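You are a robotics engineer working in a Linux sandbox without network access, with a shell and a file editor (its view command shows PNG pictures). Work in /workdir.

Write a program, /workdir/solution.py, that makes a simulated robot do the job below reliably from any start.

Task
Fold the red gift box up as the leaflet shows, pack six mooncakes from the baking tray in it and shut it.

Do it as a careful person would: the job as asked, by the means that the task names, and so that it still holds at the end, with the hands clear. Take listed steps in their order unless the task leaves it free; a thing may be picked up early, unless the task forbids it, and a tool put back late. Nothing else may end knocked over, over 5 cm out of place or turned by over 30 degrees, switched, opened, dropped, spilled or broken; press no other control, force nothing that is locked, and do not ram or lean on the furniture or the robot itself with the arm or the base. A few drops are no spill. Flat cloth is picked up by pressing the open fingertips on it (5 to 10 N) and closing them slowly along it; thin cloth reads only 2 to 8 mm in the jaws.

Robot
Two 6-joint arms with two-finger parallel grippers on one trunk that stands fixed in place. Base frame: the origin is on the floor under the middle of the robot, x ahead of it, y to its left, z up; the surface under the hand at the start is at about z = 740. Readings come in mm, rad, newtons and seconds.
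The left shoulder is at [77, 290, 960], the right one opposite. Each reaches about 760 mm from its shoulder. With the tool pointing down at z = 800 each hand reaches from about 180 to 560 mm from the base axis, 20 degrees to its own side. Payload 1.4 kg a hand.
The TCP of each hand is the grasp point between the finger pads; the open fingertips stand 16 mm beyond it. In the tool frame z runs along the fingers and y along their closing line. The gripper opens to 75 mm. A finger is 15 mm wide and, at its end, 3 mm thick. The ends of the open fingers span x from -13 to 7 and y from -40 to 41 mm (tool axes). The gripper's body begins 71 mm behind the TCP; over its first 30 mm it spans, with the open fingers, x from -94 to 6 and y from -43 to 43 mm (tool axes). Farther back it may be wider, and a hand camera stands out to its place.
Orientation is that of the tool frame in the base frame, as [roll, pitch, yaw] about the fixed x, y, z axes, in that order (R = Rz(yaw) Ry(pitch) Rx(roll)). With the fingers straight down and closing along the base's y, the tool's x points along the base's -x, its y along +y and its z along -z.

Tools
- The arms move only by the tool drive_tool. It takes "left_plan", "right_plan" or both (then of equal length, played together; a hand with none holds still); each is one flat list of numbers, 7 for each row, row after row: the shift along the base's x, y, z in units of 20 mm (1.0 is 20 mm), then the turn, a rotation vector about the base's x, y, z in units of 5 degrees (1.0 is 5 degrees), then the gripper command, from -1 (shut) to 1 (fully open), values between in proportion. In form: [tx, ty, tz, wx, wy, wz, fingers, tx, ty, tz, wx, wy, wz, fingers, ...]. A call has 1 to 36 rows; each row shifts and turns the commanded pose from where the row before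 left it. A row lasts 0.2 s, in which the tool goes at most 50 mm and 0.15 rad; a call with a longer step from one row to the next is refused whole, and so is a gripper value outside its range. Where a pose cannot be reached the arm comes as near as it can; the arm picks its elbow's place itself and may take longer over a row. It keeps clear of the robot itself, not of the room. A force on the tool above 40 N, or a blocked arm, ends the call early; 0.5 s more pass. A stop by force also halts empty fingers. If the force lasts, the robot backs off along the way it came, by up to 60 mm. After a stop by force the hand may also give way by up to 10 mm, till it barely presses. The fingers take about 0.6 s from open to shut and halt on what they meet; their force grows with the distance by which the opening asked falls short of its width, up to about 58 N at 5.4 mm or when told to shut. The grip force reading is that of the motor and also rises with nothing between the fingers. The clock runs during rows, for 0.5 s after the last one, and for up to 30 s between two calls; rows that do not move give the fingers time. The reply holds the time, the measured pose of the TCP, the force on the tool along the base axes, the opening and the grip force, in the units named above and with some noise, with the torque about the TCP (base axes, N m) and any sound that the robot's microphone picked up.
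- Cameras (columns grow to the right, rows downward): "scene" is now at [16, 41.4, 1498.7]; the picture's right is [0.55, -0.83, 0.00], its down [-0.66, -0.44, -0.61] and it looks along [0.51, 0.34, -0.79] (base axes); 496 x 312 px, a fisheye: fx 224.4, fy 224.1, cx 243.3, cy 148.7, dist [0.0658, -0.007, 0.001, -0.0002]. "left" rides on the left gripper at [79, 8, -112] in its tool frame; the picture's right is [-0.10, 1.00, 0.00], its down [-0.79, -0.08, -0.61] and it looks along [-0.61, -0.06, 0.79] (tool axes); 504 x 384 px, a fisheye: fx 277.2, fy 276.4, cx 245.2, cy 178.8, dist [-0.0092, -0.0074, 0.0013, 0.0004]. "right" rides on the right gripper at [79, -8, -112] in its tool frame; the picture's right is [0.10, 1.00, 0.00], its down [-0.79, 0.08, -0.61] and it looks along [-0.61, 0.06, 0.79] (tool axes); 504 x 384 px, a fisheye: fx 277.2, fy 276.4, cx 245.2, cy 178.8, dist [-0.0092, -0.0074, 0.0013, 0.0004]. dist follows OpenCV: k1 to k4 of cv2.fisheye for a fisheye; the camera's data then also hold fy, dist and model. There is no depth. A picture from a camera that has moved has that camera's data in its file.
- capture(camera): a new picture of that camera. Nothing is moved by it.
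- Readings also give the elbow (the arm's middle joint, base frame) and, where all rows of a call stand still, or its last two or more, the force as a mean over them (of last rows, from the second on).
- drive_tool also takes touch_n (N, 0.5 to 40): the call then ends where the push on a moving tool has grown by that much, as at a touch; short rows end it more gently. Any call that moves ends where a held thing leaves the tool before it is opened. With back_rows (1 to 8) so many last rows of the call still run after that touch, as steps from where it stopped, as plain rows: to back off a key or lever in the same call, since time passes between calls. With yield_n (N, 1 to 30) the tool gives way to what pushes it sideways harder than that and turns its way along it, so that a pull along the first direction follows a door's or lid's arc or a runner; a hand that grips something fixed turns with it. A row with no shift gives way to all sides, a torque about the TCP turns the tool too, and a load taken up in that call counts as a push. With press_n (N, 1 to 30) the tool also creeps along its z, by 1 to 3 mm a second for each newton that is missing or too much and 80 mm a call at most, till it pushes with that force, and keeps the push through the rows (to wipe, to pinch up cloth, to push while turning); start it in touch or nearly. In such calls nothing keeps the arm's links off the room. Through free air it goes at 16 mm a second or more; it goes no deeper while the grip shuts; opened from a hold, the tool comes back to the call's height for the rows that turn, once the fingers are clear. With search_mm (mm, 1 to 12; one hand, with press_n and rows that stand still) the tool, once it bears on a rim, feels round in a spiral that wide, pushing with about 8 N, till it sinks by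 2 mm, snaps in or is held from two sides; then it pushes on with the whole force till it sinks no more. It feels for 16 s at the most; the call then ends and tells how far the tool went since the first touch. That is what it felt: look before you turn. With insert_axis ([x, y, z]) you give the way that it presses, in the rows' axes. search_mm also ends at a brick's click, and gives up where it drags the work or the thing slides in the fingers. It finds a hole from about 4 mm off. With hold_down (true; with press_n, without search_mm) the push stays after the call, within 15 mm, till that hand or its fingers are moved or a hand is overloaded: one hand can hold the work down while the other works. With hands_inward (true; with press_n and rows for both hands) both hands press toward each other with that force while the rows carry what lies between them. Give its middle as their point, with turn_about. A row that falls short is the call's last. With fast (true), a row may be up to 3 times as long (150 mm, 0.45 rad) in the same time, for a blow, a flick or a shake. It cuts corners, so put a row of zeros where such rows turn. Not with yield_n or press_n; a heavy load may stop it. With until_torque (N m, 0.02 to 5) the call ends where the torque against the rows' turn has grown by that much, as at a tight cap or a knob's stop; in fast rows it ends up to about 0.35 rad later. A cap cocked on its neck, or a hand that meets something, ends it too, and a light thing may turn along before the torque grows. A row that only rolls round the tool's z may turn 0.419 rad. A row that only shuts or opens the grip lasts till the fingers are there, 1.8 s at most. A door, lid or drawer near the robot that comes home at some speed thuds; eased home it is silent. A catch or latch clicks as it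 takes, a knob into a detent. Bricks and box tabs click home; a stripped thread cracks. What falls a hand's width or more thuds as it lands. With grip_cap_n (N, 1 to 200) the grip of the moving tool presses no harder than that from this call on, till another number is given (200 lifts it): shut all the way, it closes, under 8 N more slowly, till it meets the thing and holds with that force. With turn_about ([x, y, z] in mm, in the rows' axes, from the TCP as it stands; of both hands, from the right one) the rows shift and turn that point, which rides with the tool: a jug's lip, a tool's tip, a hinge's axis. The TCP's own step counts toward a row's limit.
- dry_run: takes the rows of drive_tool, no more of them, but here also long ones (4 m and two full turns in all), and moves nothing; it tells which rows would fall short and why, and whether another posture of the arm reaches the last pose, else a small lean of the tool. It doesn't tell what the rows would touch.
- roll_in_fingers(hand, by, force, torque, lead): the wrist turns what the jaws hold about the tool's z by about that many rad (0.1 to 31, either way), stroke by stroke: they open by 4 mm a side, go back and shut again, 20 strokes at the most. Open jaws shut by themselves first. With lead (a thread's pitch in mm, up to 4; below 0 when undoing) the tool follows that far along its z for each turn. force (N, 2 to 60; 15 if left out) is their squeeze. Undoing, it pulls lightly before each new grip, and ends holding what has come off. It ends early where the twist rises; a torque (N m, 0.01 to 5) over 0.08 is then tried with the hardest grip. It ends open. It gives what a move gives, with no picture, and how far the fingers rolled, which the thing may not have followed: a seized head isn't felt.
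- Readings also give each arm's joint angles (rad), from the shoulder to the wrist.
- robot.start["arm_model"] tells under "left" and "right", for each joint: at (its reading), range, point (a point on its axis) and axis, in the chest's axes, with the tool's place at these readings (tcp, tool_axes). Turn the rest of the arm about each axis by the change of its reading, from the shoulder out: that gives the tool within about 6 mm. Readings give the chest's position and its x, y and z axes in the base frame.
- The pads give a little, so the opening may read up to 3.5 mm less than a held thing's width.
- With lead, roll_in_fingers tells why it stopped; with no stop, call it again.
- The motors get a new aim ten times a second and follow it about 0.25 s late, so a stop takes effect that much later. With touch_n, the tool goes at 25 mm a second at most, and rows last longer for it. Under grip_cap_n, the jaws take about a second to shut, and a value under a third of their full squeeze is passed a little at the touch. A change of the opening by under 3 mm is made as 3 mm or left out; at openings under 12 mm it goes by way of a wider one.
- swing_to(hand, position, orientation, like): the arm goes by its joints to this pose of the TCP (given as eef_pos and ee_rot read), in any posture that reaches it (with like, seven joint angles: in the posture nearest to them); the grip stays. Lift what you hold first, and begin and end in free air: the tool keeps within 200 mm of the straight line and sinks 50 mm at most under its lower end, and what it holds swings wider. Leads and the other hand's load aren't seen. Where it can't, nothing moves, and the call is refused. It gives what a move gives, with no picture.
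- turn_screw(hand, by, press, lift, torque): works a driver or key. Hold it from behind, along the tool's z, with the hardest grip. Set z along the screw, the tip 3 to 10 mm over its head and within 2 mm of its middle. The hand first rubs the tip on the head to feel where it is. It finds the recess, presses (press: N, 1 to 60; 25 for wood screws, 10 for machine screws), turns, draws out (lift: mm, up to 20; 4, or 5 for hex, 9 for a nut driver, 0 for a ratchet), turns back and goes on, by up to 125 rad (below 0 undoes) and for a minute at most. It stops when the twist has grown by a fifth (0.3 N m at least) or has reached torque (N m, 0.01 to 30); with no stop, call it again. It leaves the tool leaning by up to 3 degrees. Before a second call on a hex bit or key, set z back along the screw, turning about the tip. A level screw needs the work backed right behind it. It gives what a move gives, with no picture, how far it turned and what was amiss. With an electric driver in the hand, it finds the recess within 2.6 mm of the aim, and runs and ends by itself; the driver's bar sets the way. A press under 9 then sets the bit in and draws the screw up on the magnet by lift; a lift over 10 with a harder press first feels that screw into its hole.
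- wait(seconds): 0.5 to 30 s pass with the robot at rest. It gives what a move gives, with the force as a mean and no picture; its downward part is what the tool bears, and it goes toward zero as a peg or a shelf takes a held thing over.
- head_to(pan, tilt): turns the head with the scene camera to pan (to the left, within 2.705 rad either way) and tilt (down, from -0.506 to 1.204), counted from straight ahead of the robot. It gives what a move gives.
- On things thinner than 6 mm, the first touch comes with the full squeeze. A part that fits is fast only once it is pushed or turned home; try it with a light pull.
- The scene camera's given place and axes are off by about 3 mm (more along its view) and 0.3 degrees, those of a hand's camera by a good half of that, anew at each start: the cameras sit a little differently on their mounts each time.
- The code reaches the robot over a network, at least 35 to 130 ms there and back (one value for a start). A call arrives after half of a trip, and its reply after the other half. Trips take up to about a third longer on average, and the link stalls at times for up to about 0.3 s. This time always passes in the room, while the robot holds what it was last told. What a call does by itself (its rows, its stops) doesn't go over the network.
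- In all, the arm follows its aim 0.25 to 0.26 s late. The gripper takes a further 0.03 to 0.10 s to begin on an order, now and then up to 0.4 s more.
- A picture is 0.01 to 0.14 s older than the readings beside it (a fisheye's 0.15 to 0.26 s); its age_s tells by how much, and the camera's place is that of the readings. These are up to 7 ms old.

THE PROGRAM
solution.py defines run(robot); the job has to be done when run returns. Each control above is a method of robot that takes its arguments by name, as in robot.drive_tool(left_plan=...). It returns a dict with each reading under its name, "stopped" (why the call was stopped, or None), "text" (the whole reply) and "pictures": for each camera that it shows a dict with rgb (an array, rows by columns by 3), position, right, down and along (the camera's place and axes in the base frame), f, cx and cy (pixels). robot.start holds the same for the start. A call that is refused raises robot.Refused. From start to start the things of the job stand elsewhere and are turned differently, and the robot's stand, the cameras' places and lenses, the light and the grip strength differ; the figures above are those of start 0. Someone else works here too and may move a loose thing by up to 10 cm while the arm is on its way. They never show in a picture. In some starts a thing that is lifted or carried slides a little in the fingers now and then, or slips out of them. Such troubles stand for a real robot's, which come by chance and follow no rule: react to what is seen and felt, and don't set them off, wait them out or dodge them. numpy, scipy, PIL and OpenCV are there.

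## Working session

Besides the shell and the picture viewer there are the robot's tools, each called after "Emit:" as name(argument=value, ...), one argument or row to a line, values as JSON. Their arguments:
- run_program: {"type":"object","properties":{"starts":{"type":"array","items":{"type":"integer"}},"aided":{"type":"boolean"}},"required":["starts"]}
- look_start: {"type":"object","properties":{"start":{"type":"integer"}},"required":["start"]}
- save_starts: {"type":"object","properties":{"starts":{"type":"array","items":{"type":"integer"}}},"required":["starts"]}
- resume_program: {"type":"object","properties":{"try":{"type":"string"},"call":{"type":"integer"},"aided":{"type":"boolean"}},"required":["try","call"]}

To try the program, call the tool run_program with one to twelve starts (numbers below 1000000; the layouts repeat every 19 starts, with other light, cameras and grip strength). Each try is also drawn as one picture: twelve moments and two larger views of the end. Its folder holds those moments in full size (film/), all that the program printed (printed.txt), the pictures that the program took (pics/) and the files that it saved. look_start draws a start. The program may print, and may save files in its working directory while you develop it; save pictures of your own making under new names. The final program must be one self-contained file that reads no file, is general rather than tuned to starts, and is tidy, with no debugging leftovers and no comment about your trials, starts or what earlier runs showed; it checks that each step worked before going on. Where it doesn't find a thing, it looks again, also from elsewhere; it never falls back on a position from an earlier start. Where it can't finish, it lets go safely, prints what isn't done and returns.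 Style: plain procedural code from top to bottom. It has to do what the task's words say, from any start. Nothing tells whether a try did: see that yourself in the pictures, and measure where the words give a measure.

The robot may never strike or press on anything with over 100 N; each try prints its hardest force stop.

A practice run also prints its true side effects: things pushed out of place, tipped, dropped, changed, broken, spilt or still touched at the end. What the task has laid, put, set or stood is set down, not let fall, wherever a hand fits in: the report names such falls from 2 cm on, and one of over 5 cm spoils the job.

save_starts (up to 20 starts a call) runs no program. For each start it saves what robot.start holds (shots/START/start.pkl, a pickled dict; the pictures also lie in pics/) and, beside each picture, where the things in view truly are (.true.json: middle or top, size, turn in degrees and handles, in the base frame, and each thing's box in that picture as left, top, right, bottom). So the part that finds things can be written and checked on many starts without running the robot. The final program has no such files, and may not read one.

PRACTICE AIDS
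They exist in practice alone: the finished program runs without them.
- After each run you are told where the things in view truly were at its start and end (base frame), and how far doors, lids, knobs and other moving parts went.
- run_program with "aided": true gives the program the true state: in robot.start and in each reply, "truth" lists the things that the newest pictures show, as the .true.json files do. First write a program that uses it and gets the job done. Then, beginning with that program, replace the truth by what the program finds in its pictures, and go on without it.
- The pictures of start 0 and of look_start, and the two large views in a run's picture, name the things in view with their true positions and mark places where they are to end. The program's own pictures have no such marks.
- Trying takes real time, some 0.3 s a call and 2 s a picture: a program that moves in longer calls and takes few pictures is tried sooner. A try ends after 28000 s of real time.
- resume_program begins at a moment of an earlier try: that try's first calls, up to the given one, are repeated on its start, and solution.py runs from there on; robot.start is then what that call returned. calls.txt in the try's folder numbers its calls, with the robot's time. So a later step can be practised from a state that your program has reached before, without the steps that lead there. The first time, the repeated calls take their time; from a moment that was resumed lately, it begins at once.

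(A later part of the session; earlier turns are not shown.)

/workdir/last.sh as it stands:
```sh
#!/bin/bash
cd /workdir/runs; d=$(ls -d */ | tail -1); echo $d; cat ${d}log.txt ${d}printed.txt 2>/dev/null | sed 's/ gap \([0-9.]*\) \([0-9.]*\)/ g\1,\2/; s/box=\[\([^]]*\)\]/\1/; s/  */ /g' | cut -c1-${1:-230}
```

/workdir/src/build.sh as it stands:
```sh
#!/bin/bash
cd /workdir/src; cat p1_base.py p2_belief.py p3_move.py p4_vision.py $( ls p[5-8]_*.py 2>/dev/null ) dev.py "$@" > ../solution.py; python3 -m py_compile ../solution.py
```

Emit:
run_program(
  starts=[3],
)

```text
start 3: the program ran to its end; ended at 6 s after 130 calls; force stops 0; side effects: none; picture: runs/021_start3/film.png
truly, at the start (base frame, mm): red gift box middle [357.0, 171.0, 741.0], turned -82.0 degrees; mooncake middle [305.0, -79.0, 756.0], turned 96.0 degrees; red gift box inside top [359.0, 171.0, 743.0], turned -82.0 degrees; mooncake middle [394.0, -149.0, 756.0], turned 147.0 degrees; mooncake middle [464.0, -61.0, 756.0], turned 164.0 degrees; mooncake middle [473.0, -140.0, 756.0], turned -179.0 degrees; mooncake middle [385.0, -70.0, 756.0], turned 130.0 degrees; mooncake middle [314.0, -158.0, 756.0], turned 113.0 degrees; red gift box front wall middle [257.0, 156.0, 741.0], turned to -0.0 degrees (shut 90.0, open 0.0); red gift box wall top middle [229.0, 152.0, 741.0], turned to -0.0 degrees (shut 90.0, open 0.0); red gift box inner wall middle [202.0, 148.0, 741.0], turned to -0.0 degrees (shut 90.0, open 0.0); red gift box right front ear middle [274.0, 31.0, 741.0], turned to -0.0 degrees (shut 90.0, open 0.0); red gift box right side middle [375.0, 46.0, 741.0], turned to 0.0 degrees (shut 90.0, open 0.0); red gift box back wall middle [457.0,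 186.0, 741.0], turned to -0.0 degrees (shut 90.0, open 0.0); red gift box left front ear middle [237.0, 281.0, 741.0], turned to -0.0 degrees (shut 90.0, open 0.0); red gift box left side middle [339.0, 296.0, 741.0], turned to 0.0 degrees (shut 90.0, open 0.0)
truly, at the end (base frame, mm): red gift box middle [357.0, 171.0, 741.0], turned -82.0 degrees; mooncake middle [305.0, -79.0, 756.0], turned 96.0 degrees; red gift box inside top [359.0, 171.0, 743.0], turned -82.0 degrees; mooncake middle [394.0, -149.0, 756.0], turned 147.0 degrees; mooncake middle [464.0, -61.0, 756.0], turned 164.0 degrees; mooncake middle [473.0, -140.0, 756.0], turned -179.0 degrees; mooncake middle [385.0, -70.0, 756.0], turned 130.0 degrees; mooncake middle [314.0, -158.0, 756.0], turned 113.0 degrees; red gift box front wall middle [257.0, 156.0, 741.0], turned to -0.0 degrees (shut 90.0, open 0.0); red gift box wall top middle [229.0, 152.0, 741.0], turned to -0.0 degrees (shut 90.0, open 0.0); red gift box inner wall middle [202.0, 148.0, 741.0], turned to -0.0 degrees (shut 90.0, open 0.0); red gift box right front ear middle [274.0, 31.0, 741.0], turned to -0.0 degrees (shut 90.0, open 0.0); red gift box right side middle [375.0, 46.0, 741.0], turned to 0.0 degrees (shut 90.0, open 0.0); red gift box back wall middle [457.0, 186.0, 741.0], turned to -0.0 degrees (shut 90.0, open 0.0); red gift box left front ear middle [237.0, 281.0, 741.0], turned to -0.0 degrees (shut 90.0, open 0.0); red gift box left side middle [339.0, 296.0, 741.0], turned to 0.0 degrees (shut 90.0, open 0.0)
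truly, parts that move: red gift box front wall turns from 90 (shut) to 0 (open) degrees: -0 at the start, -0 to -0 on the way, -0 at the end; red gift box wall top turns from 90 (shut) to 0 (open) degrees: -0 at the start, -0 to -0 on the way, -0 at the end; red gift box inner wall turns from 90 (shut) to 0 (open) degrees: -0 at the start, -0 to -0 on the way, -0 at the end; red gift box right front ear turns from 90 (shut) to 0 (open) degrees: -0 at the start, -0 to -0 on the way, -0 at the end; red gift box right side turns from 90 (shut) to 0 (open) degrees: 0 at the start, 0 to 0 on the way, 0 at the end; red gift box back wall turns from 90 (shut) to 0 (open) degrees: -0 at the start, -0 to -0 on the way, -0 at the end; red gift box left front ear turns from 90 (shut) to 0 (open) degrees: -0 at the start, -0 to -0 on the way, -0 at the end; red gift box left side turns from 90 (shut) to 0 (open) degrees: 0 at the start, 0 to 0 on the way, 0 at the end
```

```bash
/workdir/last.sh 500
```

```text
021_start3/
left hand would fall short: row 19, 20, 21, 22, 23, 24, 25, 26, 27, 28, 29, 30, 31, 32, 33, 34, 35, 36 (row 19: the arm would meet the robot's body; short by 3.0 mm and 0.0 rad; no clear posture reaches the last pose from here)
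left hand would fall short: row 22, 23, 24, 25, 26, 27, 28, 29, 30, 31, 32, 33, 34, 35, 36 (row 22: the arm would meet the robot's body; short by 10.0 mm and 0.0 rad; no clear posture reaches the last pose from here)
left hand would fall short: row 25, 26, 27, 28, 29, 30, 31, 32, 33, 34, 35, 36 (row 25: the arm would meet the robot's body; short by 8.0 mm and 0.0 rad; no clear posture reaches the last pose from here)
left hand would fall short: row 17, 18, 19, 20, 21, 22, 23, 24, 25, 26, 27, 28, 29, 30, 31, 32, 33, 34, 35, 36 (row 17: the arm would meet the other arm; short by 8.0 mm and 0.0 rad; another posture of the arm reaches the last pose)
left hand would fall short: row 1, 2, 3, 4, 5, 6, 7, 8, 9, 10, 11, 12, 13, 14, 15, 16, 17, 18, 19, 20, 21, 22, 23, 24, 25, 26, 27, 28, 29, 30, 31, 32, 33, 34, 35, 36 (row 1: the arm would meet the robot's body; short by 14.0 mm and 0.052 rad; another posture of the arm reaches the last pose)
```

```bash
cd /workdir; ls; ls src; wc -l src/*; cat build.sh last.sh; cat src/p1_base.py
```

```text
__pycache__
last.sh
pics
runs
shots
solution.py
src
start0
tmp
build.sh
dev.py
p1_base.py
p2_belief.py
p3_move.py
p4_vision.py
x1.py
x2.py
x3.py
x4.py
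x5.py
xc.py
    2 src/build.sh
   45 src/dev.py
  231 src/p1_base.py
   77 src/p2_belief.py
  114 src/p3_move.py
  271 src/p4_vision.py
   29 src/x1.py
   14 src/x2.py
   23 src/x3.py
   11 src/x4.py
   27 src/x5.py
   79 src/xc.py
  923 total
#!/bin/bash
cd /workdir/runs; d=$(ls -d */ | tail -1); echo $d; cat ${d}log.txt ${d}printed.txt 2>/dev/null | sed 's/ gap \([0-9.]*\) \([0-9.]*\)/ g\1,\2/; s/box=\[\([^]]*\)\]/\1/; s/  */ /g' | cut -c1-${1:-230}
"""Fold the red gift box, pack six mooncakes from the tray in it and shut it.

Lengths are in mm.  The box frame has its origin on the table under the middle of the box's
floor, u (x) toward the lid, v (y) to the left and z up.  Poses are 4 x 4 matrices.
"""
from types import SimpleNamespace

import cv2
import numpy as np
from scipy.ndimage import gaussian_filter, map_coordinates
from scipy.spatial.transform import Rotation

HANDS = ("left", "right")
TABLE = 740.0
X, Y, Z = np.eye(3)


class Failed(Exception):
    """A step did not work out and cannot be repaired."""


# ---------------------------------------------------------------- geometry

def unit(v):
    v = np.asarray(v, float)
    return v / (np.linalg.norm(v, axis=-1, keepdims=True) + 1e-12)


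def turn(axis, degrees):
    """Rotation matrix about a unit axis."""
    x, y, z = axis
    k = np.array([[0, -z, y], [z, 0, -x], [-y, x, 0]])
    a = np.radians(degrees)
    return np.eye(3) + np.sin(a) * k + (1 - np.cos(a)) * k @ k


def from_rotvec(w):
    """Rotation matrix of a rotation vector given in degrees."""
    return turn(unit(w), np.linalg.norm(w))


def to_rotvec(rot):
    """Rotation vector of a matrix, in degrees."""
    s = np.array([rot[2, 1] - rot[1, 2], rot[0, 2] - rot[2, 0], rot[1, 0] - rot[0, 1]]) / 2
    c = (np.trace(rot) - 1) / 2
    if c < -0.9:
        return Rotation.from_matrix(rot).as_rotvec(degrees=True)
    return unit(s) * np.degrees(np.arctan2(np.linalg.norm(s), c))


def pose(rot=np.eye(3), place=(0, 0, 0)):
    t = np.eye(4)
    t[:3, :3], t[:3, 3] = rot, place
    return t


def inverse(t):
    return pose(t[:3, :3].T, -t[:3, :3].T @ t[:3, 3])


def carry(t, points):
    return np.asarray(points, float) @ t[:3, :3].T + t[:3, 3]


def about(point, axis, degrees):
    """The motion that turns about the line through a point."""
    rot = turn(axis, degrees)
    return pose(rot, point - rot @ point)


def shifted(t, by):
    return pose(t[:3, :3], t[:3, 3] + by)


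def nudged(t, step):
    """Shift a pose by step[:3] and turn it about its own origin by step[3:]."""
    return pose(from_rotvec(step[3:]) @ t[:3, :3], t[:3, 3] + step[:3])


def difference(a, b):
    """The step that nudges pose b into pose a."""
    return np.r_[a[:3, 3] - b[:3, 3], to_rotvec(a[:3, :3] @ b[:3, :3].T)]


# ---------------------------------------------------------------- the arms

JOINTS = [0, 1, 3, 4, 5, 6]
TIP = 16.0
DOWN = np.diag([-1.0, 1.0, -1.0])
SHOULDER, UPPER_ARM, FOREARM, CRANK, WRIST, HAND, HAND_SIDE = 20.0, 264.0, 245.0, 60.0, 74.0, 166.3, 44.0


def arm_from(hand, model, chest):
    """An arm with all its joints at zero: a point and the axis of each joint, and the tool's pose."""
    s = 1 if hand == "left" else -1
    base = np.array([*model["point"][0][:2], model["point"][1][2]]) + chest
    links = [0 * X, SHOULDER * X, UPPER_ARM * Z, FOREARM * Z - CRANK * X, WRIST * Z, 0 * X]
    points = base + np.cumsum(links, 0)
    return SimpleNamespace(side=s, base=base, range=np.degrees(model["range"])[JOINTS], points=points,
                           axes=np.array([-s * Z, Y, Y, Y, -s * X, Y]),
                           tool=pose(turn(X, 90 * s), points[5] + (HAND_SIDE, -s * HAND, 0)))


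def chain(arm, q):
    """Tool pose, and a point and the axis of each joint, at joint angles q (degrees)."""
    rot, shift = np.eye(3), np.zeros(3)
    points, axes = np.empty((6, 3)), np.empty((6, 3))
    for i in range(6):
        points[i], axes[i] = rot @ arm.points[i] + shift, rot @ arm.axes[i]
        rot = rot @ turn(arm.axes[i], q[i])
        shift = points[i] - rot @ arm.points[i]
    return pose(rot, shift) @ arm.tool, points, axes


def joints_for(arm, tool):
    """Joint angles for a tool pose or an array of them.  They may lie outside the joints' ranges."""
    x, z = tool[..., :3, 0], tool[..., :3, 2]
    wrist = tool[..., :3, 3] - HAND * z - HAND_SIDE * x - arm.base
    out = unit(wrist * (1, 1, 0))
    pitch = np.arctan2((z * out).sum(-1), z[..., 2]) % (2 * np.pi)
    swing = np.arccos(np.clip(-arm.side * (z * np.cross(Z, out)).sum(-1), -1, 1))
    up = np.cos(pitch)[..., None] * out - np.sin(pitch)[..., None] * Z
    roll = np.arctan2(-arm.side * (np.cross(up, x) * z).sum(-1), (up * x).sum(-1))
    ahead, high = (wrist * out).sum(-1) - SHOULDER - WRIST * np.sin(pitch), wrist[..., 2] - WRIST * np.cos(pitch)
    fore = np.hypot(FOREARM, CRANK)
    c = (ahead ** 2 + high ** 2 - UPPER_ARM ** 2 - fore ** 2) / (2 * UPPER_ARM * fore)
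    bend = np.arccos(np.clip(c, -1, 1)) - np.maximum(c - 1, 0)
    shoulder = np.arctan2(ahead, high) - np.arctan2(fore * np.sin(bend), UPPER_ARM + fore * np.cos(bend))
    elbow = bend + np.arctan2(CRANK, FOREARM)
    pan = -arm.side * np.arctan2(out[..., 1], out[..., 0])
    return np.degrees(np.stack([pan, shoulder, elbow, pitch - shoulder - elbow, swing, roll], -1))


def slack(arm, q):
    """By how many degrees the joints stay off their stops, and the elbow off a stretched arm."""
    low = np.maximum(arm.range[:, 0], (-180, -180, 25, -180, 10, -180))
    high = np.minimum(arm.range[:, 1], (180, 180, 180, 180, 170, 180))
    return np.minimum(q - low, high - q).min(-1)


def weight_on_joints(tool, points, axes):
    """Rough torque of the arm's own weight about each joint, N m."""
    centres = [(points[1] + points[2]) / 2, (points[2] + points[3]) / 2, points[4], (points[5] + tool[:3, 3]) / 2]
    torque = np.zeros(6)
    for centre, mass, last in zip(centres, (1.4, 1.0, 0.8, 0.8), (2, 3, 4, 6)):
        arm = centre - points[:last]
        torque[:last] -= 9.81e-3 * mass * (axes[:last, 0] * arm[:, 1] - axes[:last, 1] * arm[:, 0])
    return torque


# What an arm's readings hide: joint offsets, sag, play, an offset of the tool, an offset of the
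# whole arm, the seat of the camera, and a remainder that changes from pose to pose.
OFFSET, SAG, PLAY, TOOL, STAND, SEAT, REST = (slice(6 * i, 6 * i + 6) for i in range(7))
ARM_SPREAD = np.r_[1.2, 1, 1.5, 2, 1.2, 2,  0, 0.06, 0.12, 0.5, 0.5, 0.5,  [0.08] * 6,  3, 3, 4, 0.3, 0.3, 0.8,
                   3, 3, 3, 0.3, 0.5, 0.3,  1.5, 1.5, 1.5, 0.2, 0.2, 0.2,  0.7, 0.7, 0.5, 0.12, 0.12, 0.12]
ARM_USUAL = np.zeros(42)
ARM_USUAL[SAG] = 0, 0.06, 0.05, 0.5, 0.6, 0.6


def true_tool(arm, q, read, sense, hidden):
    """Where the tool really is when it reads so, its joints having last turned in this sense."""
    tool, points, axes = chain(arm, q)
    bent = chain(arm, q + hidden[OFFSET] + hidden[SAG] * weight_on_joints(tool, points, axes) + hidden[PLAY] * sense)[0]
    real = nudged(read, difference(bent, tool)) @ nudged(np.eye(4), hidden[TOOL])
    middle = np.array([350, 130, TABLE])
    real = shifted(nudged(np.eye(4), hidden[STAND]) @ shifted(real, -middle), middle)
    return nudged(real, hidden[REST])


def gripper_parts(gap):
    """Convex pieces of the gripper in the tool frame: two fingers in two pieces each, body, wrist, camera."""
    def slab(x0, x1, y0, y1, z):
        return [(x, y, z) for x in (x0, x1) for y in (y0, y1)]
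    parts = []
    for s in (1, -1):
        y = s * gap / 2
        knuckle = slab(-28, 6, y, y + s * 7, -13)
        parts.append(slab(-6, 6, y, y + s * 2, TIP) + knuckle)
        parts.append(knuckle + slab(-62, 6, y, y + s * 22, -50) + slab(-94, 6, y, y + s * 23, -70))
    parts.append(slab(-94, 6, -43, 43, -62) + slab(-94, 6, -43, 43, -95))
    parts.append(slab(-78, -10, -34, 34, -95) + slab(-78, -10, -34, 34, -200))
    parts.append(slab(64, 98, -22, 22, -100) + slab(64, 98, -22, 22, -135) + slab(-15, -10, -6, 6, -130))
    return [np.array(p, float) for p in parts]


# ---------------------------------------------------------------- the box

CARD = 3.0


def both_ways(half):
    return half + [(u, -v) for u, v in half[::-1]]


def blank_panels():
    """Each panel of the flat blank: its parent, a point and the axis of its crease, its outline."""
    panels = {
        "floor": (None, (0, 0), Y, both_ways([(-76.5, 101.5), (76.5, 101.5)])),
        "front": ("floor", (-76.5, 0), Y, both_ways([(-125.5, 103), (-76.5, 103)])),
        "top": ("front", (-125.5, 0), Y, both_ways([(-132.4, 99), (-125.5, 99)])),
        "inner": ("top", (-132.4, 0), Y, both_ways([(-179, 38.5), (-182, 39.5), (-182, 71), (-179, 73), (-179, 96.3), (-132.4, 99)])),
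        "back": ("floor", (76.5, 0), -Y, both_ways([(76.5, 102), (125.7, 102)])),
        "lid": ("back", (125.7, 0), -Y, both_ways([(125.7, 97), (270, 97)])),
        "flap": ("lid", (270, 0), -Y, both_ways([(270, 91.8), (311, 81)])),
    }
    for name, s in (("left", 1), ("right", -1)):
        sided = {
            "side": ("floor", (0, 101.5), s * X, [(-73.3, 101.5), (-73.3, 151.2), (73.3, 151.2), (73.3, 101.5)]),
            "front ear": (name + " side", (-73.3, 127), Y, [(-73.3, 105), (-132.3, 105), (-132.3, 139.5), (-110, 149.2), (-73.3, 149.2)]),
            "back ear": (name + " side", (73.3, 127), -Y, [(73.3, 105), (73.3, 149.2), (108, 149.2), (130.4, 139.5), (130.4, 105)]),
            "wing": ("lid", (198, 97), s * X, [(132.5, 97), (133.5, 102), (139.4, 110.7), (147.5, 120.2), (162, 130.4),
                                               (178.7, 138.6), (247.4, 138.6), (263.5, 97)]),
        }
        for part, (parent, (u, v), axis, outline) in sided.items():
            panels[f"{name} {part}"] = (parent, (u, s * v), axis, [(a, s * b) for a, b in outline][::s])
    return {name: SimpleNamespace(parent=parent, pivot=np.array([*pivot, CARD / 2]), axis=axis, outline=np.array(outline, float))
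            for name, (parent, pivot, axis, outline) in panels.items()}


PANELS = blank_panels()
CREASES = list(PANELS)[1:]


def panel_poses(angles):
    """For each panel, the motion from the flat blank to its place, with creases bent by these angles."""
    poses = {"floor": np.eye(4)}
    for name in CREASES:
        p = PANELS[name]
        poses[name] = poses[p.parent] @ about(p.pivot, p.axis, angles.get(name, 0.0))
    return poses
cat: build.sh: No such file or directory
```

```bash
cd /workdir; cat src/p2_belief.py src/p3_move.py
```

```text
# ---------------------------------------------------------------- what the program knows

# One Gaussian belief holds the box's pose, its creases, the seat of the head's camera and what
# each arm's readings hide.  Every picture refines it.
BOX, BENDS, HEAD = slice(0, 6), slice(6, 20), slice(20, 26)
ARMS = {"left": slice(26, 68), "right": slice(68, 110)}
S = SimpleNamespace()
FLEX = 0.09


def begin(robot):
    S.robot, S.now = robot, robot.start
    S.arm = {h: arm_from(h, robot.start["arm_model"][h], np.array(robot.start["chest position"])) for h in HANDS}
    S.aim = {h: read_pose(h) for h in HANDS}
    S.gap = {h: S.now[h + "_finger_gap"] for h in HANDS}
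    S.sense = {h: np.zeros(6) for h in HANDS}
    S.goal = {h: None for h in HANDS}
    S.mean = np.r_[350, 150, TABLE, np.zeros(23), ARM_USUAL, ARM_USUAL]
    S.cov = np.diag(np.r_[100, 100, 0.05, 0.01, 0.01, 45, [0.3] * 14, 2.5, 2.5, 4, 0.3, 0.3, 0.3, ARM_SPREAD, ARM_SPREAD] ** 2)


def read_pose(hand):
    return pose(Rotation.from_euler("xyz", S.now[hand + "_ee_rot"]).as_matrix(), S.now[hand + "_eef_pos"])


def read_joints(hand):
    return joints_for(S.arm[hand], read_pose(hand))


def tool_pose(hand):
    """The true pose of the tool.  Under load the links flex by a share of what the joints give."""
    arm, q = S.arm[hand], read_joints(hand)
    strain = joints_for(arm, S.aim[hand]) - q
    strain -= np.clip(strain, -1, 1)
    flexed = nudged(read_pose(hand), difference(chain(arm, q - FLEX * strain)[0], chain(arm, q)[0]))
    return true_tool(arm, q, flexed, S.sense[hand], S.mean[ARMS[hand]])


def box_pose(values=None):
    x, y, z, roll, pitch, yaw = S.mean[BOX] if values is None else values
    return pose(turn(Z, yaw) @ from_rotvec([roll, pitch, 0]), (x, y, z))


def bends():
    return dict(zip(CREASES, S.mean[BENDS]))


def forget(index, value, spread):
    """Replace one entry of the belief by a fresh guess."""
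    S.cov[index, :] = S.cov[:, index] = 0
    S.mean[index], S.cov[index, index] = value, spread ** 2


def expect(crease, angle, spread):
    forget(BENDS.start + CREASES.index(crease), angle, spread)


def box_may_have_moved(by):
    for index, spread in ((0, by), (1, by), (5, by / 2.5)):
        S.cov[index, index] += spread ** 2


def take_reply(reply):
    """Note new readings.  The pose-dependent remainder of an arm's error fades as the arm moves."""
    before = {h: read_joints(h) for h in HANDS}
    S.now = reply
    for h in HANDS:
        moved = read_joints(h) - before[h]
        S.sense[h] = np.clip(S.sense[h] + moved / 0.3, -1, 1)
        keep = np.exp(-np.linalg.norm(moved) / 40)
        rest = np.arange(110)[ARMS[h]][REST]
        S.mean[rest] *= keep
        S.cov[rest, :] *= keep
        S.cov[:, rest] *= keep
        S.cov[rest, rest] += (1 - keep ** 2) * ARM_SPREAD[REST] ** 2


# ---------------------------------------------------------------- moving

LAG = np.array([0.22, 0.72, 0.55, 0.6, 0.58, 0.45])      # degrees that friction holds each joint back
GIVE = np.array([0.72, 0.72, 0.72, 5.7, 5.7, 5.7])      # degrees that each joint yields per N m


def step_to(tool, gap=None, push=(0, 0, 0), speed=110):
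    """A waypoint: true tool pose, opening, force to press with there (N), and speed on the way (mm/s)."""
    return SimpleNamespace(tool=tool, gap=gap, push=np.array(push, float), speed=speed)


def joints_to_reach(hand, tool, q):
    """The joint readings at which the tool truly has this pose, and by how much they miss."""
    arm, hidden = S.arm[hand], S.mean[ARMS[hand]]
    for _ in range(3):
        read = chain(arm, q)[0]
        error = difference(true_tool(arm, q, read, S.sense[hand], hidden), read)
        before, (q, miss) = q, joints_for(arm, nudged(tool, -error), q, 2.0)
        if np.abs(q - before).max() < 2:
            break
    return q, miss


def aim_for(hand, q, sense, push):
    """The pose to command so that the soft arm comes to rest at q, pressing with this force."""
    arm = S.arm[hand]
    tool, points, axes = chain(arm, q)
    torque = np.cross(axes, carry(tool, TIP * Z) - points) @ push / 1000
    ahead = q + S.bias[hand] + LAG * sense + (1 + FLEX) * GIVE * torque
    return chain(arm, np.clip(ahead, arm.range[:, 0] + 1.2, arm.range[:, 1] - 1.2))[0]


def rows_through(hand, waypoints, counts):
    """Commanded poses and openings, one for each row, along the waypoints."""
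    last = S.goal[hand] or step_to(tool_pose(hand))
    q, sense, gap, rows = read_joints(hand), S.sense[hand].copy(), S.gap[hand], []
    for point, count in zip(waypoints, counts):
        step, gap_end = difference(point.tool, last.tool), gap if point.gap is None else point.gap
        for t in np.arange(1, count + 1) / count:
            before, (q, miss) = q, joints_to_reach(hand, nudged(last.tool, t * step), q)
            if miss > 12:
                raise Failed(f"the {hand} hand cannot reach {np.round(point.tool[:3, 3])}")
            sense = np.clip(sense + (q - before) / 0.15, -1, 1)
            rows.append((aim_for(hand, q, sense, last.push + t * (point.push - last.push)), gap + t * (gap_end - gap)))
        last, gap = point, gap_end
    return rows


def send(rows, **options):
    """Play rows of commanded poses and openings, given for one hand or both."""
    steps = {}
    for hand, sequence in rows.items():
        poses = [S.aim[hand]] + [aim for aim, _ in sequence]
        steps[hand] = [difference(b, a) for a, b in zip(poses, poses[1:])]
    plans = {hand: [] for hand in rows}
    for i in range(len(next(iter(rows.values())))):
        pieces = int(max(max(np.linalg.norm(s[i][:3]) / 48, np.linalg.norm(s[i][3:]) / 8.3) for s in steps.values())) + 1
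        for hand in rows:
            opening = np.clip(rows[hand][i][1] / 37.5 - 1, -1, 1)
            plans[hand] += [[*(steps[hand][i][:3] / 20 / pieces), *(steps[hand][i][3:] / 5 / pieces), opening]] * pieces
    for first in range(0, len(next(iter(plans.values()))), 36):
        reply = S.robot.drive_tool(**{h + "_plan": np.ravel(p[first:first + 36]).tolist() for h, p in plans.items()}, **options)
        take_reply(reply)
        if reply["stopped"]:
            for hand in rows:
                S.aim[hand], S.goal[hand] = read_pose(hand), None
            trace("drive", reply, rows)
            return False
        if first + 36 < len(next(iter(plans.values()))): S.calls += 1
    for hand, sequence in rows.items():
        S.aim[hand], S.gap[hand] = sequence[-1]
    trace("drive", reply, rows)
    return True


def move(paths, **options):
    """Take one hand or both through their waypoints, in step with each other."""
    counts = []
    for i in range(len(next(iter(paths.values())))):
        need = 1
        for hand, path in paths.items():
            last = path[i - 1] if i else S.goal[hand] or step_to(tool_pose(hand))
            step = difference(path[i].tool, last.tool)
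            gap = next((p.gap for p in path[:i][::-1] if p.gap is not None), S.gap[hand])
            squeeze = 0 if path[i].gap is None else abs(path[i].gap - gap)
            far = max(np.linalg.norm(step[:3]), 3.2 * np.linalg.norm(step[3:]), squeeze, 2 * np.linalg.norm(path[i].push - last.push))
            need = max(need, int(np.ceil(far / (0.2 * path[i].speed))))
        counts.append(need)
    rows = {hand: rows_through(hand, path, counts) for hand, path in paths.items()}
    for hand, path in paths.items():
        S.goal[hand] = path[-1]
    return send(rows, **options)


def go(hand, *waypoints, **options):
    return move({hand: list(waypoints)}, **options)


def settle(hand, tolerance=1.0, tries=4):
    """In free air: creep joint by joint until the tool is where it was sent."""
    arm, goal = S.arm[hand], S.goal[hand]
    for _ in range(tries):
        if np.linalg.norm(carry(tool_pose(hand), TIP * Z) - carry(goal.tool, TIP * Z)) < tolerance:
            return
        q = read_joints(hand)
        want = joints_to_reach(hand, goal.tool, q)[0]
        aimed = joints_for(arm, S.aim[hand], q, 0)[0]
        error = want - q
        lead = aimed - q - S.bias[hand]
        against = np.maximum(0.7 * LAG - lead * np.sign(error), 0)
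        ahead = aimed + np.where(np.abs(error) > 0.06, error + against * np.sign(error), 0)
        send({hand: [(chain(arm, ahead)[0], S.gap[hand])] * 2})
```

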